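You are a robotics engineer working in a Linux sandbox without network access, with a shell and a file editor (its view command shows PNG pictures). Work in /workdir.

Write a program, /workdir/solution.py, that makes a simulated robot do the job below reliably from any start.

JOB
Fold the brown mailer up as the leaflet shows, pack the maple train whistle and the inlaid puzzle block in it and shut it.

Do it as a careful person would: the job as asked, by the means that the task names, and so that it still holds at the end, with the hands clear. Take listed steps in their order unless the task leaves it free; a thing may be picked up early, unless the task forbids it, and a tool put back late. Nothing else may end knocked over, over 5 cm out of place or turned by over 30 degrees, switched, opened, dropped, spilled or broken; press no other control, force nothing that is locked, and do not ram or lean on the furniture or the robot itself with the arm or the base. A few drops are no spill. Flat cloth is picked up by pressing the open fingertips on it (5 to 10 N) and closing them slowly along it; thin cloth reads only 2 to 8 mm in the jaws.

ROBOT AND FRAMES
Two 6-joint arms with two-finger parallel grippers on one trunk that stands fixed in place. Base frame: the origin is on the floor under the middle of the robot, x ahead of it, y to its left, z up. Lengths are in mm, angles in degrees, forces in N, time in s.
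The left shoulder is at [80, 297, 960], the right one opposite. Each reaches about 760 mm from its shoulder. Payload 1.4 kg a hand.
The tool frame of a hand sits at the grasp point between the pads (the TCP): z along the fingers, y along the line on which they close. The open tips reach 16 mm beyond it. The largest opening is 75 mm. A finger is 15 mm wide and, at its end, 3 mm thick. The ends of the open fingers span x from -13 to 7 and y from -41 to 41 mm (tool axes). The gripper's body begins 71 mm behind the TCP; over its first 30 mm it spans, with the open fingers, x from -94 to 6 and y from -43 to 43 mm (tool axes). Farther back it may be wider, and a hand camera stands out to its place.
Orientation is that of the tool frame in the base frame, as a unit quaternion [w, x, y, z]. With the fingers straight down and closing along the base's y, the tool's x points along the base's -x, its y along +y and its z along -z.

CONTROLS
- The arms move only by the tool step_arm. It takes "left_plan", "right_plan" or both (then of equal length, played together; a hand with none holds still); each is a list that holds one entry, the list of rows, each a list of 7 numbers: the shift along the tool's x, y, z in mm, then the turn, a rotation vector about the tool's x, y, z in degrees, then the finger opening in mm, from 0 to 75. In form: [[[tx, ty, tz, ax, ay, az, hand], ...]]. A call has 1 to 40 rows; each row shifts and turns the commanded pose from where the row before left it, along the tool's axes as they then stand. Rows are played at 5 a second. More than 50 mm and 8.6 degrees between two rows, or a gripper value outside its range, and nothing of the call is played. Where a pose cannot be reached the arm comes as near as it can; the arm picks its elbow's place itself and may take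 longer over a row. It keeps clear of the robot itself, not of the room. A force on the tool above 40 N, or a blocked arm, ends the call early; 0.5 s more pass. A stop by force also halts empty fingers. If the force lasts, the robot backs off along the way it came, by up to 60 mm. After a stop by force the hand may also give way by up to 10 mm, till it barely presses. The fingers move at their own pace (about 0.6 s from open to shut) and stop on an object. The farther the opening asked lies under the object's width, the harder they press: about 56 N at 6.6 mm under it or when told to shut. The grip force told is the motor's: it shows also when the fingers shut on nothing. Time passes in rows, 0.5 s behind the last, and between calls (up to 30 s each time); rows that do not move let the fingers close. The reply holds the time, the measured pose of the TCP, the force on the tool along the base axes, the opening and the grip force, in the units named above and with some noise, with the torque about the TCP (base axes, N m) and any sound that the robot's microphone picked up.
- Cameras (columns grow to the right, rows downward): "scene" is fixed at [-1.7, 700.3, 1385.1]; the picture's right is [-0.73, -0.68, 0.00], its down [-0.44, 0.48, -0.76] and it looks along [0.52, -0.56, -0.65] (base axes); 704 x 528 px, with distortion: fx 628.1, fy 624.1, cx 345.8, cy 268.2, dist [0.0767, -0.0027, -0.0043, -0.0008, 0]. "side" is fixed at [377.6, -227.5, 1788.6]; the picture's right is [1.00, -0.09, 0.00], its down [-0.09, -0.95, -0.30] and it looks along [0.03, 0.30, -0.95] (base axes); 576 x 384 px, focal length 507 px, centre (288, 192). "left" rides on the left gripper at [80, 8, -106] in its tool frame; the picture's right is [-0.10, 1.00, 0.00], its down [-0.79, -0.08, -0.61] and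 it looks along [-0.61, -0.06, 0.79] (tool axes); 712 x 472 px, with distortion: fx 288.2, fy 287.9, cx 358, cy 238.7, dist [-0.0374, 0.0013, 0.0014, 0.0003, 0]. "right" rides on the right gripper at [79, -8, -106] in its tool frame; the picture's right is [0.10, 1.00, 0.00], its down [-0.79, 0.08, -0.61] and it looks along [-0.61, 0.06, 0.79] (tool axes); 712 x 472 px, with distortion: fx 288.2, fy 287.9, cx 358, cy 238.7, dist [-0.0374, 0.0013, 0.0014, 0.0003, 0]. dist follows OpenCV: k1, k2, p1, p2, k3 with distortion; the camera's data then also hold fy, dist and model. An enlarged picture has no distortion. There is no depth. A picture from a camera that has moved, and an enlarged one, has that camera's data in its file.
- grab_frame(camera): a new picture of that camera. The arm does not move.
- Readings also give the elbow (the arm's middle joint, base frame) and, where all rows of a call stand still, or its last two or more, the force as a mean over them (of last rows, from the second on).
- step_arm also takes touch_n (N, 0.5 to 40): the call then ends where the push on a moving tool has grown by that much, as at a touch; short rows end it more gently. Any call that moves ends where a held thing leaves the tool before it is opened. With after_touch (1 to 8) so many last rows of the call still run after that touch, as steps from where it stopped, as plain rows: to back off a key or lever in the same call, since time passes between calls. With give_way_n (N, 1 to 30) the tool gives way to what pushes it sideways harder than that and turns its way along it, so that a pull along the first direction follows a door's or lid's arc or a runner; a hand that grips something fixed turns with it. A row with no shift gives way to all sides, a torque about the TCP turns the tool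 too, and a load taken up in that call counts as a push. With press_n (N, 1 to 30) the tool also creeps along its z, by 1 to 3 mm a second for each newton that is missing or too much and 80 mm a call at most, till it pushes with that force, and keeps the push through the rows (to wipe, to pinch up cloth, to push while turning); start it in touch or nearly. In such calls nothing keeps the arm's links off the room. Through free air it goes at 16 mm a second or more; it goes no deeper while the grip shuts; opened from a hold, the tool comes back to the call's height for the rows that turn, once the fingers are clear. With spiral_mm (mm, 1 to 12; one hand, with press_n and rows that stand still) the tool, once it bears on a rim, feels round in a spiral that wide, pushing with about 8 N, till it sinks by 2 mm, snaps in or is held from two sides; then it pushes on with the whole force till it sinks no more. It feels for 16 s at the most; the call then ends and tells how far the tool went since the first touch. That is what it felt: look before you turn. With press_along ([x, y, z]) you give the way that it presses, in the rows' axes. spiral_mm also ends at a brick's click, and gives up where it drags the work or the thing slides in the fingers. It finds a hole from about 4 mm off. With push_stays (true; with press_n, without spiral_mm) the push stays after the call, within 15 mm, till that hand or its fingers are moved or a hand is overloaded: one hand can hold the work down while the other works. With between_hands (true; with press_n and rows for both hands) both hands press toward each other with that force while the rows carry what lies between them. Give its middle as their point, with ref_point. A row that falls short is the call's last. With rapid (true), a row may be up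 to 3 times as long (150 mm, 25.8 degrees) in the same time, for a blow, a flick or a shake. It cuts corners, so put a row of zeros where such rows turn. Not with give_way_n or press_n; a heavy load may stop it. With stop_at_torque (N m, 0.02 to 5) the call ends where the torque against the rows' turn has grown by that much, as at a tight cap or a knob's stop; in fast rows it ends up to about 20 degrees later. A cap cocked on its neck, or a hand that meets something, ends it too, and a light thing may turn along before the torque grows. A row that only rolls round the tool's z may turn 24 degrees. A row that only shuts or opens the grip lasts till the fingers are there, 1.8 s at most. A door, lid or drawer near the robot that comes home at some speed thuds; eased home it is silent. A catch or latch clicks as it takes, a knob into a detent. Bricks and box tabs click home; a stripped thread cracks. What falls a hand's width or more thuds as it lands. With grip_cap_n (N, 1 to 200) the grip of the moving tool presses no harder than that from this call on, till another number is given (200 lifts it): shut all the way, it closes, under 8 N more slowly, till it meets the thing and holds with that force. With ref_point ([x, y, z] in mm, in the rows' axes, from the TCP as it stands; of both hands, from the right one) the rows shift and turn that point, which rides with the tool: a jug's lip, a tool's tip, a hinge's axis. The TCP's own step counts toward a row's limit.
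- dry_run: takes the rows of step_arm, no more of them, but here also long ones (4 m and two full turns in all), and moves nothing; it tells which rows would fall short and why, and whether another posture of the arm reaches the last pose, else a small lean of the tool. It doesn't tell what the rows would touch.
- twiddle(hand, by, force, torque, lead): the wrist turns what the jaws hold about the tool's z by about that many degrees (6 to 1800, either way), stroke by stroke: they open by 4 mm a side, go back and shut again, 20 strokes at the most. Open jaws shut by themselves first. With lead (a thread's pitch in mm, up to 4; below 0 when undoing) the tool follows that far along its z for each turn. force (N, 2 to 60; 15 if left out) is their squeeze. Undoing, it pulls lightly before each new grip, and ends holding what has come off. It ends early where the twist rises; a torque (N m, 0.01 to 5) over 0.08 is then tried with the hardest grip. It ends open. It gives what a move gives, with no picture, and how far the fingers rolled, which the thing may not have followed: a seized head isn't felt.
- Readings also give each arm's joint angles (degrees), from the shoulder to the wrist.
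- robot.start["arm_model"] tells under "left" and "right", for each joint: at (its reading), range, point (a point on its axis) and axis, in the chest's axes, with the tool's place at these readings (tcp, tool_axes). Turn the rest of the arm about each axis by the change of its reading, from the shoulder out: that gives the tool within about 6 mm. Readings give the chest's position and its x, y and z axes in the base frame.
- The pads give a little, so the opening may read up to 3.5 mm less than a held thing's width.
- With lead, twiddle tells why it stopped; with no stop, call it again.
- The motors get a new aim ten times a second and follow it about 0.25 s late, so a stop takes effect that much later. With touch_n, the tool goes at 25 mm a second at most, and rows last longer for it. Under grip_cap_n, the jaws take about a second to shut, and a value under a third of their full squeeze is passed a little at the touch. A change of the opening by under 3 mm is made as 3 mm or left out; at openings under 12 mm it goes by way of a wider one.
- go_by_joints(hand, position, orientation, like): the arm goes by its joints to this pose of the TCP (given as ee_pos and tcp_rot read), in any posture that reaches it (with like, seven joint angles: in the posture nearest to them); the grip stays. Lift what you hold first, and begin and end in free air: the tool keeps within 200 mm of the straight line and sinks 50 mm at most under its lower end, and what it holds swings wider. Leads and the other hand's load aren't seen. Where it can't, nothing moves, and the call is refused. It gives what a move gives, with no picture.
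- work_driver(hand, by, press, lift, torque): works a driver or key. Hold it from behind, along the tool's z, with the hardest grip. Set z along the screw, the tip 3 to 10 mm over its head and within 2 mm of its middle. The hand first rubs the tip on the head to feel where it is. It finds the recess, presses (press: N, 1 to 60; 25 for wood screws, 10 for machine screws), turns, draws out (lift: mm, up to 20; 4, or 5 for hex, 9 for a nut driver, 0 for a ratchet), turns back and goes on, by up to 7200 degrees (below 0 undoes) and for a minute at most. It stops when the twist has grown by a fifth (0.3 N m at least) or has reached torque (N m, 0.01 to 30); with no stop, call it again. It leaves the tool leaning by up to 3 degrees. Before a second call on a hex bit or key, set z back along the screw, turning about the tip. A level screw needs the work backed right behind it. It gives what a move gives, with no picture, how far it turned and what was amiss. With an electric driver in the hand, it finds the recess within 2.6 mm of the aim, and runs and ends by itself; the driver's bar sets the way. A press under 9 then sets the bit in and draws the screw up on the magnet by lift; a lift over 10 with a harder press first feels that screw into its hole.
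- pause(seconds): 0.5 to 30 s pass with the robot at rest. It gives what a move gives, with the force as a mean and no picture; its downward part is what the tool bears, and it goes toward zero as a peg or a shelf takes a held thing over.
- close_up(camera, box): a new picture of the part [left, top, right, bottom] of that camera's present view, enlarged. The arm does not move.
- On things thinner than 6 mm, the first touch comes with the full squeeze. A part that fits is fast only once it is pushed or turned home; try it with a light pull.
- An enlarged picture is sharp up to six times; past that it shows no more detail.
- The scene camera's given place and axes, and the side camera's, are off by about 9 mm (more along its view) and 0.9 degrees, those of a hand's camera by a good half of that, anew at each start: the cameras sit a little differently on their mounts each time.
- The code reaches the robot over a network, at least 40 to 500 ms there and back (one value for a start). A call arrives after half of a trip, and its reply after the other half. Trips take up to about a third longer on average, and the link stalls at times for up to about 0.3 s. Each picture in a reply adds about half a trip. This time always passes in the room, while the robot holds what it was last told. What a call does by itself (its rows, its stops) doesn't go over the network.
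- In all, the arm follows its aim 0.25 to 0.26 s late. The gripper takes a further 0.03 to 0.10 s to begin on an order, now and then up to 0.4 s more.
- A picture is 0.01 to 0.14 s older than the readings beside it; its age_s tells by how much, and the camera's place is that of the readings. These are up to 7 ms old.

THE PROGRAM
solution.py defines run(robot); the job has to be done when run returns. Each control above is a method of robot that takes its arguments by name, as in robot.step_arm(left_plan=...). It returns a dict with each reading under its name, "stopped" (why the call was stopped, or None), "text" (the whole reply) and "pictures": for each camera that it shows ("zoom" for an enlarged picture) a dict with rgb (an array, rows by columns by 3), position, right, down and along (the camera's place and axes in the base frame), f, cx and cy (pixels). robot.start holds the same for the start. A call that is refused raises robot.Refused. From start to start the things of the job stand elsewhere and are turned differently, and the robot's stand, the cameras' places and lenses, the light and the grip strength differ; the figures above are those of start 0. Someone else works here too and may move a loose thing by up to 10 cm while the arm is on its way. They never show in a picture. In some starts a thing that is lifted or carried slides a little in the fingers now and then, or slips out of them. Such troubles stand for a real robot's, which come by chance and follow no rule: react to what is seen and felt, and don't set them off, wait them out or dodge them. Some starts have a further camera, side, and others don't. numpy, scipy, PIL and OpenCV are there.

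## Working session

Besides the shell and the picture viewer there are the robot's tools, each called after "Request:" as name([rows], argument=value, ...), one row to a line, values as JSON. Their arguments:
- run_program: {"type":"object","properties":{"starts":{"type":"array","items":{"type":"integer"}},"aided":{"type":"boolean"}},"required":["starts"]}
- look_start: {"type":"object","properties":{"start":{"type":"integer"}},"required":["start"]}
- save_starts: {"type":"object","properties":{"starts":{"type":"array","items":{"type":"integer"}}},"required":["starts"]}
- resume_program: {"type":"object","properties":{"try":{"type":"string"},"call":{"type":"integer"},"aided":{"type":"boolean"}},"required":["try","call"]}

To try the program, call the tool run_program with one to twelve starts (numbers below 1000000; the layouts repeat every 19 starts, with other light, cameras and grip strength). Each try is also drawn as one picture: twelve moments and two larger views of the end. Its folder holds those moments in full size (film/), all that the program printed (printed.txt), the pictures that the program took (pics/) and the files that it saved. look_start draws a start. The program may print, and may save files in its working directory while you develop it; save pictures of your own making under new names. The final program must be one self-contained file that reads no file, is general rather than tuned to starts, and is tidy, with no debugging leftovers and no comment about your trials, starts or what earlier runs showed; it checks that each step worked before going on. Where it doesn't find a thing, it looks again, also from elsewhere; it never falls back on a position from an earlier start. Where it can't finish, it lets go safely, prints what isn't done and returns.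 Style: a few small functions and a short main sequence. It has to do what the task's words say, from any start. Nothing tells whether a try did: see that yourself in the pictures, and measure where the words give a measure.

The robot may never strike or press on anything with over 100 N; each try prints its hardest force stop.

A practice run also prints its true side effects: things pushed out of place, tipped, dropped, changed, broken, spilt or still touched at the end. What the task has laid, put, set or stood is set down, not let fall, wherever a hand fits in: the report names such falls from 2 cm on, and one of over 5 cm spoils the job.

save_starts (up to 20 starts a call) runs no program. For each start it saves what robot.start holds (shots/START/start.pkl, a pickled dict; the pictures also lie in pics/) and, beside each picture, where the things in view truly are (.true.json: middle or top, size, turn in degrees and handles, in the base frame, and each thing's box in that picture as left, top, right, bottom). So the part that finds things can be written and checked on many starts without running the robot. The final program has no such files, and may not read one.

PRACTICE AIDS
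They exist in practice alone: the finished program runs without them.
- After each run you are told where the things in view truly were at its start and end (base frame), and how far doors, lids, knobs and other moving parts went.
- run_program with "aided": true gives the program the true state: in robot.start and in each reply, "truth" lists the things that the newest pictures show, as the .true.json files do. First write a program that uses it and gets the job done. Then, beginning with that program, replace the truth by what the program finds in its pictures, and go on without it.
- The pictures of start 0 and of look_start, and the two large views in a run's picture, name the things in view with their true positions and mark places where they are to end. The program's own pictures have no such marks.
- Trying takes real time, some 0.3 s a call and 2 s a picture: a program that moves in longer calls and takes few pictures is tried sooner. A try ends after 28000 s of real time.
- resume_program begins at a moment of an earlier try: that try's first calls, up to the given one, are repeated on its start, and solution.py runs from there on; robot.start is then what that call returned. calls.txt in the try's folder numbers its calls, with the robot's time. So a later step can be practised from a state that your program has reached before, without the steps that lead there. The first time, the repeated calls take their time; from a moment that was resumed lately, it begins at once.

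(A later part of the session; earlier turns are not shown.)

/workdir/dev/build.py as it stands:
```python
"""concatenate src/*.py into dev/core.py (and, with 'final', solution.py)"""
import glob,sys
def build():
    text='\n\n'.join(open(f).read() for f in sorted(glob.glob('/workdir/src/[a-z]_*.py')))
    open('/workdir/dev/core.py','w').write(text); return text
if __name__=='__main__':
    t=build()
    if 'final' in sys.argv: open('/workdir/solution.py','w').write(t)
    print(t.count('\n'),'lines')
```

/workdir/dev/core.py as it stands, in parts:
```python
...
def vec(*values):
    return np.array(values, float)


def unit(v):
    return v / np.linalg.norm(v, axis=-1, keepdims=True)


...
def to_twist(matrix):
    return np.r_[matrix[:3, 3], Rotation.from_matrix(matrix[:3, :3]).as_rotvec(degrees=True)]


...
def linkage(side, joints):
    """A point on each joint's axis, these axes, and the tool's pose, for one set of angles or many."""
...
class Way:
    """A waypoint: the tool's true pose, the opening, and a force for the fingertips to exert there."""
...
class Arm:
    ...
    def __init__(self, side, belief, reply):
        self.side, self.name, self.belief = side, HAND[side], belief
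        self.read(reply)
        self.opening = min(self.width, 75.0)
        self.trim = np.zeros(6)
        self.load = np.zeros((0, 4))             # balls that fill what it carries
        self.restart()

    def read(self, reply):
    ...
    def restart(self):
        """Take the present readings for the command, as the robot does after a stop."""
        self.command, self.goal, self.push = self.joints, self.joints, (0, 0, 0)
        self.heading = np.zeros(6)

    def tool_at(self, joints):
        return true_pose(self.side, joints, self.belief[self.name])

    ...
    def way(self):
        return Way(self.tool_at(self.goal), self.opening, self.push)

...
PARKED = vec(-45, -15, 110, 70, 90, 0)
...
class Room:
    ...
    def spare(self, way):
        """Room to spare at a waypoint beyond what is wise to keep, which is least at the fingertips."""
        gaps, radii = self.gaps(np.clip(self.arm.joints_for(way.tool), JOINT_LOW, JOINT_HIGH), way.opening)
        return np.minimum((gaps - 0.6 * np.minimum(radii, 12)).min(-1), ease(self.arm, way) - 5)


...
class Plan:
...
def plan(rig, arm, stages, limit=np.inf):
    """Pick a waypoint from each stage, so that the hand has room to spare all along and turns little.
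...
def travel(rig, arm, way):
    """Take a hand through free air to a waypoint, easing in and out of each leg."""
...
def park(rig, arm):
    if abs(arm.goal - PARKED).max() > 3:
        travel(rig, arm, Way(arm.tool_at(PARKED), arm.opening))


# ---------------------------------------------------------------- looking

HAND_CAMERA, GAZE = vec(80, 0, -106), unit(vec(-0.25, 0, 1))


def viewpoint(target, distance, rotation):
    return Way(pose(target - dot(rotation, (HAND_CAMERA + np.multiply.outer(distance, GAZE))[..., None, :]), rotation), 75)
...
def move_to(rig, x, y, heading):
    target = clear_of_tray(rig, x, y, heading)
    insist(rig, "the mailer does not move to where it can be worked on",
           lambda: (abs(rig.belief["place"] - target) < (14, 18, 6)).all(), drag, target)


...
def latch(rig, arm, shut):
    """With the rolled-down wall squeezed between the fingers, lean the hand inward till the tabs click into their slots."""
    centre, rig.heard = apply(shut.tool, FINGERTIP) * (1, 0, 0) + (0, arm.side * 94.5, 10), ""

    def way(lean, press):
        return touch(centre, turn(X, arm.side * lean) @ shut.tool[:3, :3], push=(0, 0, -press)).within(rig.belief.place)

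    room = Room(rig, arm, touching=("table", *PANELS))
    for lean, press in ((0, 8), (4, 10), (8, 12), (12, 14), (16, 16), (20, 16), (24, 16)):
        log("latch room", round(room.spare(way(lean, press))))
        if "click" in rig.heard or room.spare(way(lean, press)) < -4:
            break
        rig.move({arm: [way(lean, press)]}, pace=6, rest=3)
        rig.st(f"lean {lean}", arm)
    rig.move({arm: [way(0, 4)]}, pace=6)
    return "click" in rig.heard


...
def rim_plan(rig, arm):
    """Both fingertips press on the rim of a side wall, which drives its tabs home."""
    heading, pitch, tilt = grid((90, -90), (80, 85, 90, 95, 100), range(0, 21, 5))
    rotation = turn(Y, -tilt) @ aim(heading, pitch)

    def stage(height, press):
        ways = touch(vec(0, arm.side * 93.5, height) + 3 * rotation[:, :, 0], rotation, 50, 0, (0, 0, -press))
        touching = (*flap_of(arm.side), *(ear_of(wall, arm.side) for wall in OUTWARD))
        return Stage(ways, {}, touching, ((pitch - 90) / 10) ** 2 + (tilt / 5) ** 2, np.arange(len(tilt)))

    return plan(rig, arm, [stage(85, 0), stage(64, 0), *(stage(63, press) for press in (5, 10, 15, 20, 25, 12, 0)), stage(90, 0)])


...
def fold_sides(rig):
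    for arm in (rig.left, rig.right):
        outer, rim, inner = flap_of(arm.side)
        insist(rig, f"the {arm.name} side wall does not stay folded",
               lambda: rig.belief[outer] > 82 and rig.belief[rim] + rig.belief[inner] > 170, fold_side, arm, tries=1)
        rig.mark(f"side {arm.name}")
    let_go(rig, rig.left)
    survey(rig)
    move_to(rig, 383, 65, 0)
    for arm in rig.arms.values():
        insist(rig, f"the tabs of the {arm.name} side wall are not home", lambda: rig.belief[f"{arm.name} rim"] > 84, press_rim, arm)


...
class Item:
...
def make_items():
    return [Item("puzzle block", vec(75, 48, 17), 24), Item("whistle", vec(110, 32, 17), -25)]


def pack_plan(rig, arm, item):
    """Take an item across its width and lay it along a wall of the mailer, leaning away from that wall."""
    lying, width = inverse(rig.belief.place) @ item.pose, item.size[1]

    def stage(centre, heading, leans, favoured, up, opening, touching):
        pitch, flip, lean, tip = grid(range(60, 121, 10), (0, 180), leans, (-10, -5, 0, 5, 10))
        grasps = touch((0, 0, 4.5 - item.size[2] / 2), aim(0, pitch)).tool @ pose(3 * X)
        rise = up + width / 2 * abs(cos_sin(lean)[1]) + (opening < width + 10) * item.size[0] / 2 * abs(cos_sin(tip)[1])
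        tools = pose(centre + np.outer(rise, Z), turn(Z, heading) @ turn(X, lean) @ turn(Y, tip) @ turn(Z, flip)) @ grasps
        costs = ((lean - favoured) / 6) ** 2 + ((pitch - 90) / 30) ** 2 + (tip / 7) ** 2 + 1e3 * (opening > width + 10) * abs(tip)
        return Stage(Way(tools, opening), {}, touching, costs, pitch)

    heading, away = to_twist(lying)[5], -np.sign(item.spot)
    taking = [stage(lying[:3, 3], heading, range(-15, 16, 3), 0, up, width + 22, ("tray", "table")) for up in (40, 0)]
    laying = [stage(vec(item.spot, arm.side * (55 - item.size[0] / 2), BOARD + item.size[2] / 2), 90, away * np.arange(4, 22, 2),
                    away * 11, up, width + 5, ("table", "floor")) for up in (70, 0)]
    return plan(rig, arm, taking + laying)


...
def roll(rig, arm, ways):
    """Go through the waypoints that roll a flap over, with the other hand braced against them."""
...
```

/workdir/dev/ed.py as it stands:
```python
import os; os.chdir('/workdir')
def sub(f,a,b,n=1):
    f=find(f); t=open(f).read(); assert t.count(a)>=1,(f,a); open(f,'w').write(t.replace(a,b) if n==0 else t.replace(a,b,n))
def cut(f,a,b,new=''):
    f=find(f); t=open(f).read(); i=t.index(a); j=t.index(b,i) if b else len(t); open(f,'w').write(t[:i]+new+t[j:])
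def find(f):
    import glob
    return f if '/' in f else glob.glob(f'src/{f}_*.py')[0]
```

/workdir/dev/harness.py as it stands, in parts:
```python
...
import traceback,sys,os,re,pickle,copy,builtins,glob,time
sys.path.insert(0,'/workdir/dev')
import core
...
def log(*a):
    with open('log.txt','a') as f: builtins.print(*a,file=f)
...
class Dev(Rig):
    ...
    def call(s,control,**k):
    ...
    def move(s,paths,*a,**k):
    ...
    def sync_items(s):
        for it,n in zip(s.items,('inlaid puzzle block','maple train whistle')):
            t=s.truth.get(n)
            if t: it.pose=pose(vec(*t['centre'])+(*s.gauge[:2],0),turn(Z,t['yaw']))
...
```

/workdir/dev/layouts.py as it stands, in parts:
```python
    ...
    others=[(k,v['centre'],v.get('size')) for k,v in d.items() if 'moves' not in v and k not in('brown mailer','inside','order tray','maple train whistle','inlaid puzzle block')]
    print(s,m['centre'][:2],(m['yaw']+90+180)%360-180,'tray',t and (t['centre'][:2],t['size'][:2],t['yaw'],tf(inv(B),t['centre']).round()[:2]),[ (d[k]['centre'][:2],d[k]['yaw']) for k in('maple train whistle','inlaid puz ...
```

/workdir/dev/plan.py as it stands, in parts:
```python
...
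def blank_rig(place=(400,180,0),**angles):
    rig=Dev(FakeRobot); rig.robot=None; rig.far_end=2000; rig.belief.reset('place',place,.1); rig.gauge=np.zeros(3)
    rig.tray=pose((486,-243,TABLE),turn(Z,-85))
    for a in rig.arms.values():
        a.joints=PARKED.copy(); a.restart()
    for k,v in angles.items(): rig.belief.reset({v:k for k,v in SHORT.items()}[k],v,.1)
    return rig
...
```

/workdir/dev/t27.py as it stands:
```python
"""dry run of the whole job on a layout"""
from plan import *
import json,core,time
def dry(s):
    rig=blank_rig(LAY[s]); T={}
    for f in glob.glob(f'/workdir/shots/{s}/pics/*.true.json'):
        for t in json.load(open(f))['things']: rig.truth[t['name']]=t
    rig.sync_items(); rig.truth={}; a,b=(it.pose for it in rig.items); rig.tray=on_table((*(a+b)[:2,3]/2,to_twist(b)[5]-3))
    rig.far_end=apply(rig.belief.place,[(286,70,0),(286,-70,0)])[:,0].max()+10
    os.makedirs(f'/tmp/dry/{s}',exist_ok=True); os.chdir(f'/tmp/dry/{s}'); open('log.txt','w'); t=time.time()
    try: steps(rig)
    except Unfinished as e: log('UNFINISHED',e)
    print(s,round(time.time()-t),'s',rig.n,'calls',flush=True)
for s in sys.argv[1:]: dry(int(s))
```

```bash
cd /workdir; ls runs/060_start17 runs/060_start17/film; grep -n -A200 "MARK open" runs/060_start9/log.txt | cut -c1-230 | head -120
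```

```text
runs/060_start17:
calls.txt
film
film.png
log.txt
marks.pkl
obs
pics
printed.txt
solution.py
trim.txt

runs/060_start17/film:
00_0s.png
01_60s.png
02_101s.png
03_183s.png
04_345s.png
05_489s.png
06_782s.png
07_1029s.png
08_1271s.png
09_1579s.png
10_1850s.png
11_2247s.png
171:MARK open 431 t=1540  | [388.  59.   0.] z741 t0
172---- pack puzzle block
173-pack right [ 8. 16.  1.  2.] 3.9226382017747254
174-[436] grip r[ 141.1 -301.1    7.8] F[-1  0  2] w47/53  | [388.  59.   0.] z741 t0
175-[441] laid r[ 21.3 -24.5  18.7] F[-2 -1  3] w47/53  | [388.  59.   0.] z741 t0
176-[451] t=1610 seen  | [388.  59.   0.] z741 t0
177---- pack whistle
178-pack right [ 27.  16. -18. -24.] 3626.689733185937
179-[459] grip r[  49.8 -303.2    9.5] F[0 0 0] w0/29  | [388.  59.   0.] z741 t0
180-!! reach 468 (-16, 0, 'right', [50.0, 81.0, 14.0, 93.0, 86.0, -43.0])
181-[468] laid r[-49.2 -40.2  11.6] F[-1  0 12] w0/28  | [382.  59.   0.] z741 t0
182-!! reach 469 (-16, 0, 'right', [50.0, 85.0, 14.0, 88.0, 86.0, -43.0])
183-!! reach 470 (-16, 0, 'right', [50.0, 83.0, 14.0, 91.0, 86.0, -43.0])
184-[478] t=1697 seen  | [374.  65.  -6.] z741 t0
185---- pack whistle
186-pack right [  5.  15.   7. -14.] 107.06340335325525
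187-[484] grip r[ 196.3 -281.9    8.4] F[0 0 2] w31/53  | [374.  65.  -6.] z741 t0
188-[488] laid r[-14.5  -4.1  29.8] F[0 0 8] w31/53  | [363.  64. -12.] z741 t0
189-[498] t=1768 seen  | [368.  64. -15.] z741 t0
190-MARK packed 498 t=1768  | [368.  64. -15.] z741 t0
191-pinch right [22. 10.  9.] 0.2
192-[505] shut r[ 63.2 -64.4 106.2] F[-1 -1  1] w2/53  | [370.  65. -14.] z742 t0
193-[508] t=1799 seen  | [370.  66. -14.] z741 t0
194-pinch left [ 1. 12. 12. 18. 18. 18. 14.  9.  1.] 5.8
195-[515] shut l[ 60.8 114.3 124.9] F[2 2 0] w2/53  | [372.  66. -14.] z742 t0
196-[516] bend l[ 39.9  72.4 125.7] F[-1  4  0] w2/53 r[ 61.7 -67.5 106.1] F[-1  0  0] w2/54 LW=121 | [372.  66. -15.] z742 t0
197-[520] away l[  8.5  95.5 162.9] F[ 2 -1  0] w32/0 LW=72 | [372.  67. -15.] z742 t0
198-[524] t=1871 seen LW=72 | [372.  67. -14.] z741 t0
199-flatten [ 0. 12. 11.  8. 20. 21. 15. 11. 10.] 5.13851101912004
200-[537] roll l[ 56.3  59.  121.6] F[-1  3  1] w5/53 r[ 60.  -68.3 106.2] F[ 1 -2  1] w2/53 LW=172 | [371.  66. -13.] z742 t0
201-[540] away r[  58.4 -112.7  117. ] F[1 1 0] w32/0 LW=172 | [373.  61. -11.] z742 t0
202-[545] t=1941 seen LW=172 | [374.  58. -10.] z742 t0
203-pinch right [27. 23. 17. 17. 17. 17. 17. 17.  9.] 4.5
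204-[554] shut r[  62.6 -111.2  135.4] F[-1 -1  1] w2/53 LW=172 | [375.  56. -10.] z742 t0
205-[555] bend r[ 42.  -79.7 141.4] F[ 0 -3  0] w2/53 l[ 59.9  60.5 121.4] F[0 1 0] w5/53 LW=172 RW=120 | [377.  56. -10.] z742 t0
206-[559] away r[  1.8 -94.9 160.4] F[ 1  1 -1] w32/0 LW=172 RW=71 | [377.  56. -10.] z742 t0
207-[563] t=2016 seen LW=172 RW=71 | [377.  56. -10.] z742 t0
208-pinch right [13. 20. 15. 15. 14. 14. 14. 14. 14.] 2.1
209-[569] shut r[ 60.5 -63.1 192.9] F[-1 -1  1] w2/53 LW=172 RW=71 | [377.  55.  -9.] z742 t0
210-[570] bend r[ 45.5 -60.2 179.6] F[-1 -2  2] w2/53 l[ 57.4  61.4 121.3] F[1 0 1] w5/53 tuck=81 LW=172 RW=71 | [380.  55.  -9.] z742 t0
211-[574] away r[ 17.9 -81.5 212.6] F[2 2 0] w32/0 tuck=47 LW=172 RW=71 | [379.  55.  -9.] z742 t0
212-[578] t=2087 seen tuck=47 LW=172 RW=71 | [379.  55.  -9.] z742 t0
213-flatten [ 9. 12. 12.  8. 12.  8.  4.  1. -1.] 2.9061994130413047
214-[592] roll r[ 57.6 -57.9 128.4] F[-3 -4  3] w6/20 l[ 56.8  60.5 121.9] F[1 0 0] w5/53 tuck=47 LW=172 RW=172 | [377.  55.  -9.] z742 t0
215-[594] unrolled l[ 38.8 115.3 166.8] F[-2 -1  0] w65/0 tuck=47 LW=104 RW=172 | [379.  57. -10.] z741 t0
216-[598] t=2156 seen tuck=47 LW=104 RW=172 | [379.  58. -10.] z741 t0
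217-MARK wings 598 t=2156 tuck=47 LW=104 RW=172 | [379.  58. -10.] z741 t0
218-close [-2.  9. 14. 16. 15. 10.  8. 23. 24. 25. 29. 27. 28. 27. 24. 20.  6. 18. 17.  9. 44.] 5.923935268830334
219-[613] roll l[ 47.8   5.8 167.8] F[-1  1  9] w44/1 r[ 57.8 -55.4 131.4] F[ 3 -1 -4] w6/20 tuck=108 LW=104 RW=172 | [384.  58. -11.] z743 t1
220-[615] vee l[ 43.8   4.5 165.8] F[7 1 7] w32/4 r[ 57.9 -56.6 130.8] F[1 0 0] w6/20 tuck=114 LW=104 RW=172 | [385.  59. -12.] z743 t1
221-[616] unrolled r[  39.  -127.5  140.2] F[ 2  1 -2] w65/0 lid=8 tuck=116 LW=103 RW=108 | [382.  64. -15.] z741 t0
222-[617] close l[ 22.6   6.9 159.8] F[2 1 7] w25/6 lid=13 tuck=116 LW=103 RW=108 | [382.  64. -15.] z741 t0
223-[618] close l[ 15.3   7.2 156.7] F[2 2 9] w25/6 lid=17 tuck=116 LW=103 RW=108 | [382.  64. -15.] z741 t0
224-[619] close l[  4.1   7.8 149.6] F[ 0  3 11] w25/6 lid=24 tuck=116 LW=103 RW=108 | [383.  64. -15.] z741 t0
225-[620] close l[-14.5   1.5 118.8] F[ 2 -1  3] w24/4 lid=52 tuck=103 LW=103 RW=103 | [396.  53. -14.] z741 t0
226-[621] close l[-19.6   0.2 106. ] F[1 0 3] w13/2 lid=66 tuck=77 LW=103 RW=103 | [407.  48. -13.] z741 t0
227-   >> 622 stopped in row 1 (left hand): the held thing left the tool; the commanded pose is now the measured one
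228-[623] close l[-18.   -1.6  92.9] F[ 3 -1  1] w0/41 lid=75 tuck=69 LW=103 RW=103 | [416.  45. -13.] z741 t0
229-[624] close l[-21.1  -1.1  73.6] F[-1  1  4] w0/41 lid=84 tuck=64 LW=103 RW=103 | [417.  45. -13.] z741 t0
230-[625] close l[-43.1   2.2  80.5] F[-3  0  1] w50/0 lid=70 tuck=65 LW=103 RW=103 | [433.  41. -15.] z741 t0
231-[626] close l[-46.1   4.2  74.8] F[-3  0  1] w50/0 lid=71 tuck=69 LW=103 RW=103 | [433.  41. -15.] z741 t0
232-[627] close l[-65.8  17.6  40. ] F[0 0 1] w50/0 lid=63 tuck=74 LW=103 RW=103 | [435.  41. -15.] z741 t0
233-[628] close l[-37.9   1.3 125.8] F[ 0  0 -2] w50/0 lid=41 tuck=68 LW=103 RW=103 | [437.  39. -15.] z741 t0
234-[636] t=2255 seen lid=41 tuck=68 LW=103 RW=103 | [437.  39. -15.] z741 t0
235-DONE lid=41 tuck=68 LW=103 RW=103 | [437.  39. -15.] z741 t0
```

```bash
cd /workdir; cat dev/t30.py dev/t23.py dev/t18.py; grep -A200 "MARK wings" runs/060_start17/log.txt | cut -c1-200 | head -40
```

```text
from t23 import *
import json
def items(rig,s):
    for f in glob.glob(f'/workdir/shots/{s}/pics/*.true.json'):
        for t in json.load(open(f))['things']: rig.truth[t['name']]=t
    rig.sync_items(); rig.truth={}; a,b=(it.pose for it in rig.items); rig.tray=on_table((*(a+b)[:2,3]/2,to_twist(b)[5]-3))
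if __name__=='__main__':
  for pl in [(x,y,h) for x in (370,) for y in (50,130) for h in (0,-20,-35,-50)]:
    rig=blank_rig(pl,**BOX); items(rig,9)
    print(pl,'rim',spy(rim_plan,rig,rig.left)[1][:16],'|',spy(rim_plan,rig,rig.right)[1][:16],*['| '+spy(pack_plan,rig,rig.right,it)[1] for it in rig.items])
from t18 import *
BOX=dict(F=89,B=89,LO=90,LT=90,LI=90,RO=90,RT=90,RI=90,Lf=90,Lb=90,Rf=90,Rb=90)
def wing_spots(side): return -side*(vec(178,190))
if __name__=='__main__':
  for pl in eval(sys.argv[1]):
    for first in (1,-1):
        rig=blank_rig(pl,**BOX); rig.tray=pose((0,-900,0)); A,B=rig.arms[first],rig.arms[-first]
        c,t=spy(clamp_plan,rig,A); put(rig,A,c.ways[-1]); print(pl,first,'clamp',t,end=' ')
        r,t=spy(roll_plan,rig,B,'tuck',-first*vec(0,20,40),38,200); print('| tuck',t,end=' '); rig.belief.reset('tuck',102,.1)
        r,t=spy(roll_plan,rig,B,f'{B.name} wing',wing_spots(B.side),35,60); print('| wing',t,end=' '); rig.belief.reset(f'{B.name} wing',175,.1); put(rig,B,r.ways[-1])
        r,t=spy(roll_plan,rig,A,f'{A.name} wing',wing_spots(A.side),35,60); print('| wing',t,flush=True)
from plan import *
import core
def spy(f,*a):
    keep=core.plan; got=[]
    def p(rig,arm,st,**k): r=keep(rig,arm,st,**k); got.append((st,r)); return r
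    core.plan=p; r=f(*a); core.plan=keep; st=got[-1][0]
    return r,f'c{r.cost:.0f} '+why(a[0],r.arm,st,r)
def put(rig,arm,way): arm.joints=arm.joints_for(way.within(rig.belief.place).tool); arm.restart(); arm.opening=arm.width=way.opening
def parkit(arm): arm.joints=PARKED.copy(); arm.restart()
if __name__=='__main__':
  for pl in [(422,194,16),(380,170,0),(380,170,18),(380,270,0),(380,270,18),(350,200,10)]:
    for side in (1,-1):
        rig=blank_rig(pl,F=82,B=77); W,H=rig.arms[side],rig.arms[-side]
        h,t=spy(hold_plan,rig,H); put(rig,H,h.ways[-1]); print(pl,side,'hold',t,h.ways[-1].tool[:3,2],end=' ')
        for wall in OUTWARD: print('|',wall,spy(ear_plan,rig,W,wall,side)[1],end=' ')
        print()
MARK wings 568 t=2148 tuck=46 LW=104 RW=172 | [390.  60.  -1.] z742 t0
close [-0. 11. 16. 18. 15. 10.  8. 25. 26. 27. 30. 27. 28. 28. 24. 21.  7. 19. 18.  9. 49.] 4.913753039716878
[581] roll l[ 53.5   2.8 161.4] F[3 0 6] w44/0 r[ 64.7 -55.1 119.4] F[ 0 -1 -4] w6/52 tuck=116 LW=104 RW=172 | [396.  61.  -1.] z742 t0
[583] vee l[ 46.8   1.1 162. ] F[5 0 5] w34/6 r[ 65.1 -57.1 117.4] F[-2 -1  1] w6/52 tuck=116 LW=104 RW=172 | [396.  61.  -1.] z741 t0
[584] unrolled r[  42.8 -127.3  127.8] F[ 0  1 -1] w65/0 lid=5 tuck=114 LW=104 RW=102 | [396.  61.  -1.] z741 t0
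[585] close l[ 24.5   1.  155.9] F[3 0 4] w32/4 lid=12 tuck=114 LW=104 RW=102 | [396.  61.  -1.] z741 t0
[586] close l[ 15.4   0.7 151.4] F[3 0 6] w30/3 lid=18 tuck=115 LW=103 RW=102 | [396.  61.  -1.] z741 t0
[587] close l[  3.3   0.  141.9] F[1 0 6] w30/3 lid=27 tuck=116 LW=103 RW=102 | [396.  61.  -1.] z741 t0
[588] close l[-11.8  -0.5 126.8] F[0 0 5] w30/4 lid=40 tuck=116 LW=103 RW=102 | [396.  61.  -1.] z741 t0
[589] close l[-19.1  -2.5 109.4] F[ 1 -1  4] w30/4 lid=54 tuck=111 LW=103 RW=102 | [402.  59.  -1.] z741 t0
[590] close l[-24.8  -3.2  91.2] F[ 1 -1  3] w30/4 lid=67 tuck=105 LW=103 RW=102 | [405.  58.  -1.] z741 t0
[591] close l[-23.4  -4.7  72.8] F[-1  0  4] w28/2 lid=79 tuck=99 LW=103 RW=102 | [413.  56.   0.] z741 t0
   >> 592 stopped in row 2 (left hand): the held thing left the tool; the commanded pose is now the measured one
[593] close l[-45.6   0.4  79.4] F[-3  1  0] w50/0 lid=80 tuck=98 LW=103 RW=102 | [413.  57.  -1.] z741 t0
[594] close l[-45.9   0.3  75.2] F[-3  1  1] w50/0 lid=83 tuck=96 LW=103 RW=102 | [413.  57.  -1.] z741 t0
[595] close l[-49.1   2.2  59.1] F[-1  1 13] w50/0 lid=91 tuck=88 LW=103 RW=102 | [413.  57.  -1.] z741 t0
[596] close l[-41.8  -4.5 124.2] F[ 0  0 -1] w50/0 lid=91 tuck=88 LW=103 RW=102 | [413.  57.  -1.] z741 t0
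[604] t=2247 seen lid=91 tuck=88 LW=103 RW=102 | [413.  57.  -1.] z741 t0
DONE lid=91 tuck=88 LW=103 RW=102 | [413.  57.  -1.] z741 t0
```

View /workdir/runs/060_start17/film.png

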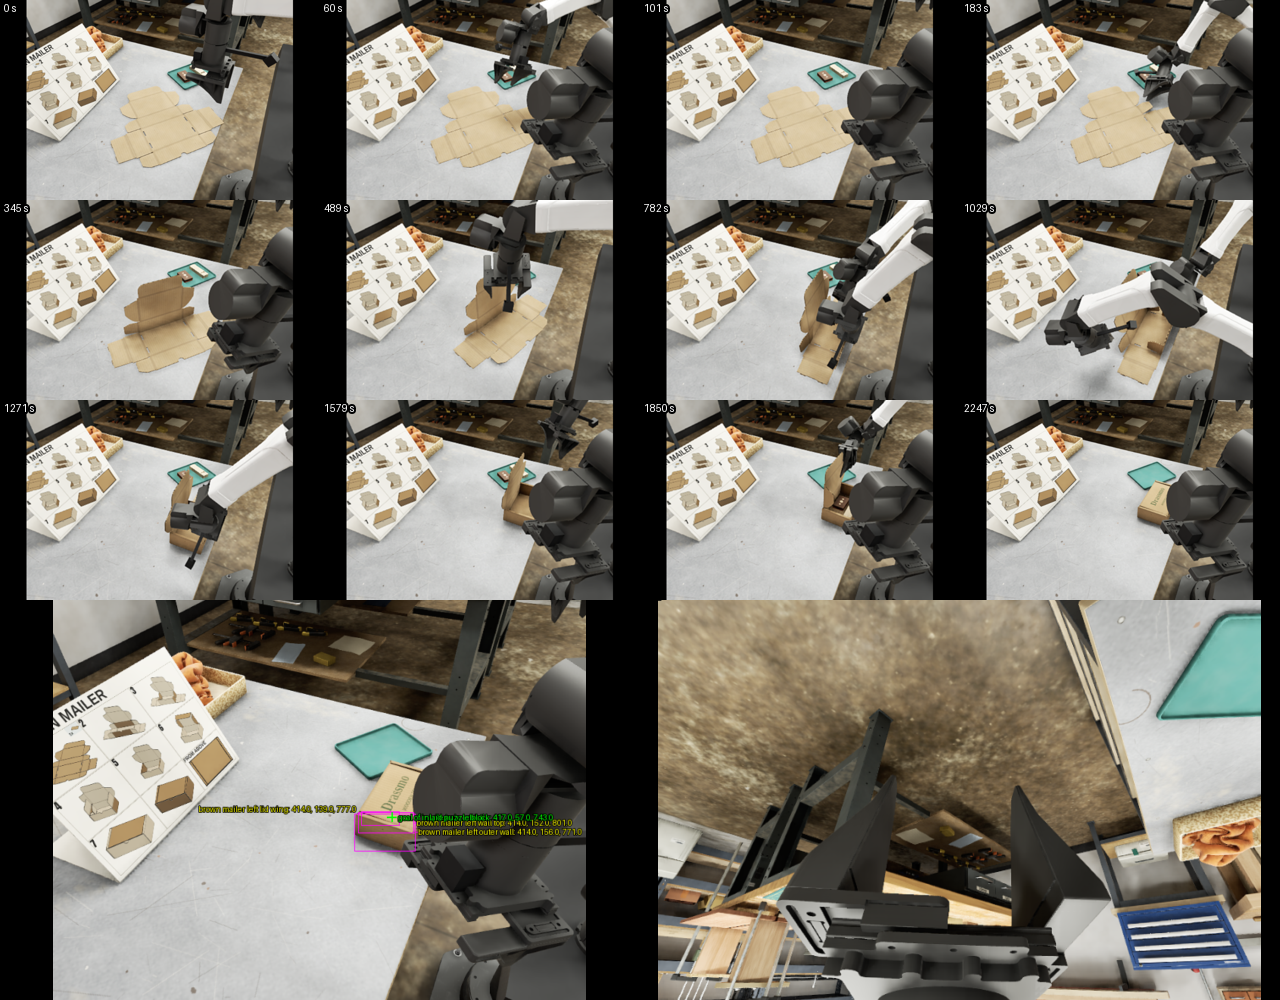

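```bash
cd /workdir; grep -h ">>" runs/060_start*/log.txt | cut -c1-250 | sed 's/>> [0-9]*//' | sort | uniq -c | sort -rn | head -30; grep -n -B3 -A8 "would meet\|out of reach" runs/060_start0/log.txt | cut -c1-250 | head -70; awk '{print $1,$8,$9,$10,$11,$12,$13}' runs/060_start0/trim.txt | tail -22
```

```text
      6     heard: click, click
      5     the right forearm leant on something, up to 7 N
      3     the right forearm leant on something, up to 5 N
      2     the right forearm leant on something, up to 8 N
      2     right hand out of reach, approached as far as the arm can: row 1 (row 1: the arm would meet the other arm; short by 37.0 mm and 6.0 degrees)
      2     right hand out of reach, approached as far as the arm can: row 1 (row 1: the arm would meet the other arm; short by 31.0 mm and 6.0 degrees)
      1     the right forearm leant on something, up to 9 N
      1     the right forearm leant on something, up to 6 N
      1     the right forearm leant on something, up to 4 N
      1     the right forearm leant on something, up to 15 N
      1     the right forearm leant on something, up to 13 N
      1     the right forearm leant on something, up to 11 N
      1     stopped in row 4 (right hand): the arm was blocked (forearm on something outside); the commanded pose is now the measured one
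      1     stopped in row 3 (left hand): the held thing left the tool; the commanded pose is now the measured one
      1     stopped in row 2 (left hand): the held thing left the tool; the commanded pose is now the measured one
      1     stopped in row 1 (left hand): the held thing left the tool; the commanded pose is now the measured one
      1     right hand out of reach, approached as far as the arm can: row 2 (row 2: the arm would meet the other arm; short by 5.0 mm and 2.0 degrees)
      1     right hand out of reach, approached as far as the arm can: row 1 (row 1: the arm would meet the other arm; short by 30.0 mm and 6.0 degrees)
127-latch room 32
128-[347] lean 0 r[ -1.9 -92.4  16.9] F[0 0 8] w8/53 F=87 B=88 LO=90 LT=72 LI=106 Lf=90 Lb=90 RO=90 RT=72 RI=108 Rf=90 Rb=90 | [396. 208.   1.] z742 t0
129-latch room 19
130:   >> 348 right hand out of reach, approached as far as the arm can: row 2 (row 2: the arm would meet the other arm; short by 5.0 mm and 2.0 degrees)
131:   >> 349 right hand out of reach, approached as far as the arm can: row 1 (row 1: the arm would meet the other arm; short by 37.0 mm and 6.0 degrees)
132:   >> 350 right hand out of reach, approached as far as the arm can: row 1 (row 1: the arm would meet the other arm; short by 37.0 mm and 6.0 degrees)
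133-[350] lean 4 r[ -3.6 -91.8  16.1] F[-2 -4 11] w8/53 F=87 B=88 LO=90 LT=72 LI=106 Lf=90 Lb=90 RO=90 RT=74 RI=107 Rf=90 Rb=90 | [396. 208.   1.] z742 t0
134-latch room 6
135:   >> 351 right hand out of reach, approached as far as the arm can: row 1 (row 1: the arm would meet the other arm; short by 30.0 mm and 6.0 degrees)
136:   >> 352 right hand out of reach, approached as far as the arm can: row 1 (row 1: the arm would meet the other arm; short by 31.0 mm and 6.0 degrees)
137:   >> 353 right hand out of reach, approached as far as the arm can: row 1 (row 1: the arm would meet the other arm; short by 31.0 mm and 6.0 degrees)
138-[353] lean 8 r[ -3.6 -91.8  16.1] F[-1 -3 10] w8/52 F=87 B=88 LO=90 LT=72 LI=106 Lf=90 Lb=90 RO=90 RT=74 RI=107 Rf=90 Rb=90 | [396. 208.   1.] z742 t0
139-latch room -7
140-[355] out r[ -19.4 -111.4   32.6] F[ 1  4 -2] w28/1 F=88 B=88 LO=90 LT=72 LI=107 Lf=90 Lb=90 RO=90 RT=77 RI=102 Rf=90 Rb=90 | [392. 198.  -1.] z744 t1
141-[359] t=1311 seen F=88 B=88 LO=90 LT=72 LI=107 Lf=90 Lb=90 RO=90 RT=77 RI=102 Rf=90 Rb=90 | [394. 200.  -1.] z744 t1
142-MARK side right 359 t=1311 F=88 B=88 LO=90 LT=72 LI=107 Lf=90 Lb=90 RO=90 RT=77 RI=102 Rf=90 Rb=90 | [394. 200.  -1.] z744 t1
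143-[361] away l[-60.2  66.3  71.1] F[ 0 -1 -1] w32/0 F=88 B=88 LO=90 LT=72 LI=107 Lf=90 Lb=90 RO=90 RT=77 RI=102 Rf=90 Rb=90 | [393. 200.  -1.] z741 t0
144-[369] t=1351 seen F=88 B=88 LO=90 LT=72 LI=107 Lf=90 Lb=90 RO=90 RT=77 RI=102 Rf=90 Rb=90 | [393. 200.  -1.] z741 t0
145---- drag [383.  95.   0.]
-1 -0.01 0.81 -0.56 0.31 -0.17 -0.01
-1 -0.5 0.93 -0.74 -0.05 -0.31 0.36
1 0.65 -0.06 -0.67 -0.01 0.17 0.65
1 0.2 0.61 -0.72 0.71 -0.06 -0.02
1 0.07 0.74 -1.28 0.56 -0.09 0.12
1 0.53 0.47 -0.14 -0.35 -0.47 0.61
1 0.17 -0.04 -1.07 0.55 0.19 -0.09
-1 -0.12 1.35 -1.28 0.47 -0.06 0.11
1 0.3 1.09 -1.54 0.83 -0.27 0.13
1 0.04 0.9 -1.43 0.54 -0.13 -0.15
-1 1.7 -3.72 2.48 -1.58 1.02 0.16
-1 -0.48 -2.44 -0.33 -0.36 -0.03 0.31
-1 -0.37 -2.1 -0.66 -0.51 1.59 -0.08
-1 0.06 -2.36 -0.15 -0.46 -0.36 0.83
-1 -0.3 -2.36 0.42 -1.17 1.27 0.07
-1 -0.46 -1.91 -0.13 -0.93 0.25 0.11
1 0.32 0.23 -0.02 -0.73 -0.38 1.18
1 0.24 -0.02 0.15 -1.16 -0.43 1.5
-1 -0.18 -2.72 0.89 -1.39 0.19 0.35
-1 -0.23 -3.65 2.28 -1.8 0.77 0.38
-1 -0.2 -1.88 0.6 -2.56 -0.08 1.29
1 0.09 1.24 -1.52 0.57 0.56 0.38
```

```bash
cd /workdir; for s in 0 5 9 17; do echo == $s; grep -n -B1 -A1 "leant on\|blocked" runs/060_start$s/log.txt | cut -c1-170; done | head -90
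```

```text
== 0
164-rim [3. 2. 2. 2. 2. 2. 2. 2. 2. 3.] 4.46064684953894
165:   >> 410 the right forearm leant on something, up to 7 N
166:   >> 412 the right forearm leant on something, up to 8 N
167:   >> 413 the right forearm leant on something, up to 7 N
168:   >> 414 the right forearm leant on something, up to 7 N
169:   >> 415 the right forearm leant on something, up to 7 N
170:   >> 416 the right forearm leant on something, up to 7 N
171:   >> 417 the right forearm leant on something, up to 11 N
172-[417] rim r[  4.9 -87.7  64.7] F[2 2 5] w50/0 F=88 B=88 RO=90 RT=80 RI=100 Rf=90 Rb=90 | [381. 127.   1.] z742 t1
173:   >> 418 the right forearm leant on something, up to 13 N
174-[418] rim r[  4.3 -86.4  62.6] F[ 1 -1  7] w50/0 F=88 B=88 lid=-3 RO=90 RT=80 RI=99 Rf=90 Rb=90 | [381. 127.   1.] z742 t0
175:   >> 419 the right forearm leant on something, up to 15 N
176-   >> 419 heard: click, click
177-[419] rim r[  2.8 -85.5  61. ] F[ 3  0 15] w50/0 F=89 B=89 lid=-4 RO=90 RT=81 RI=98 Rf=90 Rb=90 | [381. 128.   1.] z741 t0
178:   >> 420 the right forearm leant on something, up to 8 N
179-[420] rim r[  1.6 -86.   58.8] F[ 3  1 18] w50/0 F=89 B=89 lid=-4 RO=90 RT=81 RI=98 Rf=90 Rb=90 | [381. 128.   1.] z741 t0
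180:   >> 421 the right forearm leant on something, up to 9 N
181-[421] rim r[  0.2 -86.4  55.3] F[ 4  1 25] w50/0 lid=-3 | [381. 128.   1.] z741 t0
182:   >> 422 the right forearm leant on something, up to 5 N
183:   >> 422 stopped in row 4 (right hand): the arm was blocked (forearm on something outside); the commanded pose is now the measured one
184-[422] rim r[  8.2 -85.4  64.4] F[ 6  3 31] w50/0  | [382. 127.   1.] z741 t0
185-[423] rim r[  5.3 -84.5  62.6] F[ 2 -2  9] w50/0  | [382. 127.   1.] z741 t0
186:   >> 424 the right forearm leant on something, up to 5 N
187-[424] rim r[  0.7 -85.9  67. ] F[2 1 1] w50/0  | [381. 128.   1.] z742 t0
--
198-[469] grip r[  60.  -275.9   15.6] F[1 0 1] w31/55  | [382. 128.   1.] z741 t0
199:   >> 477 the right forearm leant on something, up to 6 N
200-[477] laid r[-10.6  13.7  43.7] F[0 0 2] w31/56  | [382. 128.   2.] z744 t2
201:   >> 478 the right forearm leant on something, up to 5 N
202:   >> 479 the right forearm leant on something, up to 4 N
203-[487] t=1676 seen  | [382. 128.   2.] z741 t0
== 5
== 9
== 17
```

```bash
cd /workdir; cp -r src src_ctx7; cat > /tmp/e1.py <<'EOF'
import sys; sys.path.insert(0,'/workdir/dev')
from ed import *
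# resync after a stop
sub('e','''        self.load = np.zeros((0, 4))             # balls that fill what it carries
        self.restart()
''','''        self.load = np.zeros((0, 4))             # balls that fill what it carries
        self.restart()
''')
sub('e','''        self.heading = np.zeros(6)

''','''        self.heading, self.unsure = np.zeros(6), True

''')
sub('f','''        travel(rig, arm, Way(arm.tool_at(PARKED), arm.opening))
''','''        travel(rig, arm, Way(arm.tool_at(PARKED), arm.opening))
    if arm.unsure:                               # rows are relative; this makes the command known again
        tool = linkage(arm.side, PARKED)[2]
        with suppress(rig.robot.Refused):
            rig.call("go_by_joints", hand=arm.name, position=tool[:3, 3].tolist(),
                     orientation=np.roll(Rotation.from_matrix(tool[:3, :3]).as_quat(), 1).tolist())
            arm.command, arm.unsure = PARKED, False
            log("resync", arm.name, arm.joints - PARKED)
''')
sub('f','unit(vec(-0.25, 0, 1))','unit(vec(-0.35, 0, 1))')
sub('h','''        if "click" in rig.heard or room.spare(way(lean, press)) < -4:
            break
        rig.move({arm: [way(lean, press)]}, pace=6, rest=3)
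''','''        if "click" in rig.heard or room.spare(way(lean, press)) < 0 or not rig.move({arm: [way(lean, press)]}, 6, 3, again=0):
            break
''')
sub('h','for press in (5, 10, 15, 20, 25, 12, 0))','for press in (5, 10, 15, 21, 12, 0))')
sub('h','''    move_to(rig, 383, 65, 0)
''','''    move_to(rig, 375, 65, -30)
''')
sub('i','[Item("puzzle block", vec(75, 48, 17), 24), Item("whistle", vec(110, 32, 17), -25)]','[Item("whistle", vec(110, 32, 17), 31), Item("puzzle block", vec(75, 48, 17), -17)]')
sub('dev/harness.py',"('inlaid puzzle block','maple train whistle')","('maple train whistle','inlaid puzzle block')")
sub('dev/harness.py',"to_twist(b)[5]-3","to_twist(a)[5]-3")
sub('dev/t27.py',"to_twist(b)[5]-3","to_twist(a)[5]-3")
sub('dev/t30.py',"to_twist(b)[5]-3","to_twist(a)[5]-3")
sub('dev/plan.py',"a.joints=PARKED.copy(); a.restart()","a.joints=PARKED.copy(); a.restart(); a.unsure=False")
sub('i','arm.side * (55 - item.size[0] / 2)','arm.side * (60 - item.size[0] / 2)')
sub('i','''away * np.arange(4, 22, 2),
                    away * 11,''','''away * np.arange(2, 26, 2),
                    away * 11,''')
EOF
python3 /tmp/e1.py; cd dev; python3 build.py; sed -i 's/for x in (370,) for y in (50,130) for h in (0,-20,-35,-50)/for x in (375,) for y in (50,130) for h in (-10,-20,-30,-40,-50)/' t30.py; python3 t30.py
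```

```text
1515 lines
(375, 50, -10) rim c5 2LW 2LW 2LW 2 | c12 9lid 3tuck 2 | c6 24j6 15tray 1lid -0lid | c12 24j4 15tray 6tuck -5tuck
(375, 50, -20) rim c5 2LW 2LW 2LW 2 | c10 9lid 8lid 8l | c7 24j6 15tray 1lid -0lid | c7 21j4 16tray 6tuck -4F
(375, 50, -30) rim c5 2LW 2LW 2LW 2 | c5 2lid 2lid 2li | c8 24j6 15tray 1lid -0lid | c4 21j4 16tray 8lid -1F
(375, 50, -40) rim c5 2LW 2LW 2LW 2 | c5 2lid 2lid 2li | c9 24j6 15tray 1lid -0lid | c4 21j4 16tray 6lid 1tuck
(375, 50, -50) rim c5 2LW 2LW 2LW 2 | c5 2lid 2lid 2li | c11 24j6 15tray 1lid -0lid | c6 21j4 16tray 6lid 1F
(375, 130, -10) rim c5 2LW 2LW 2LW 2 | c10 9lid 8tuck 8 | c6 24j6 15tray 1lid -0lid | c9 25j4 14tray 5lid -2F
(375, 130, -20) rim c5 2LW 2LW 2LW 2 | c7 2RW 2RW 2RW 2 | c8 24j6 15tray 1lid -0lid | c7 24j4 15tray 6lid -3F
(375, 130, -30) rim c5 2LW 2LW 2LW 2 | c5 2lid 2lid 2li | c9 24j6 15tray 1lid -0lid | c5 24j4 15tray 6lid -0F
(375, 130, -40) rim c5 2LW 2LW 2LW 2 | c5 2lid 2lid 2li | c11 24j6 15tray 1lid -0lid | c5 24j4 15tray 3lid 1F
(375, 130, -50) rim c5 2LW 2LW 2LW 2 | c5 2lid 2lid 2li | c13 19j6 14tray 0lid -1lid | c6 24j4 15tray 6j3 1F
```

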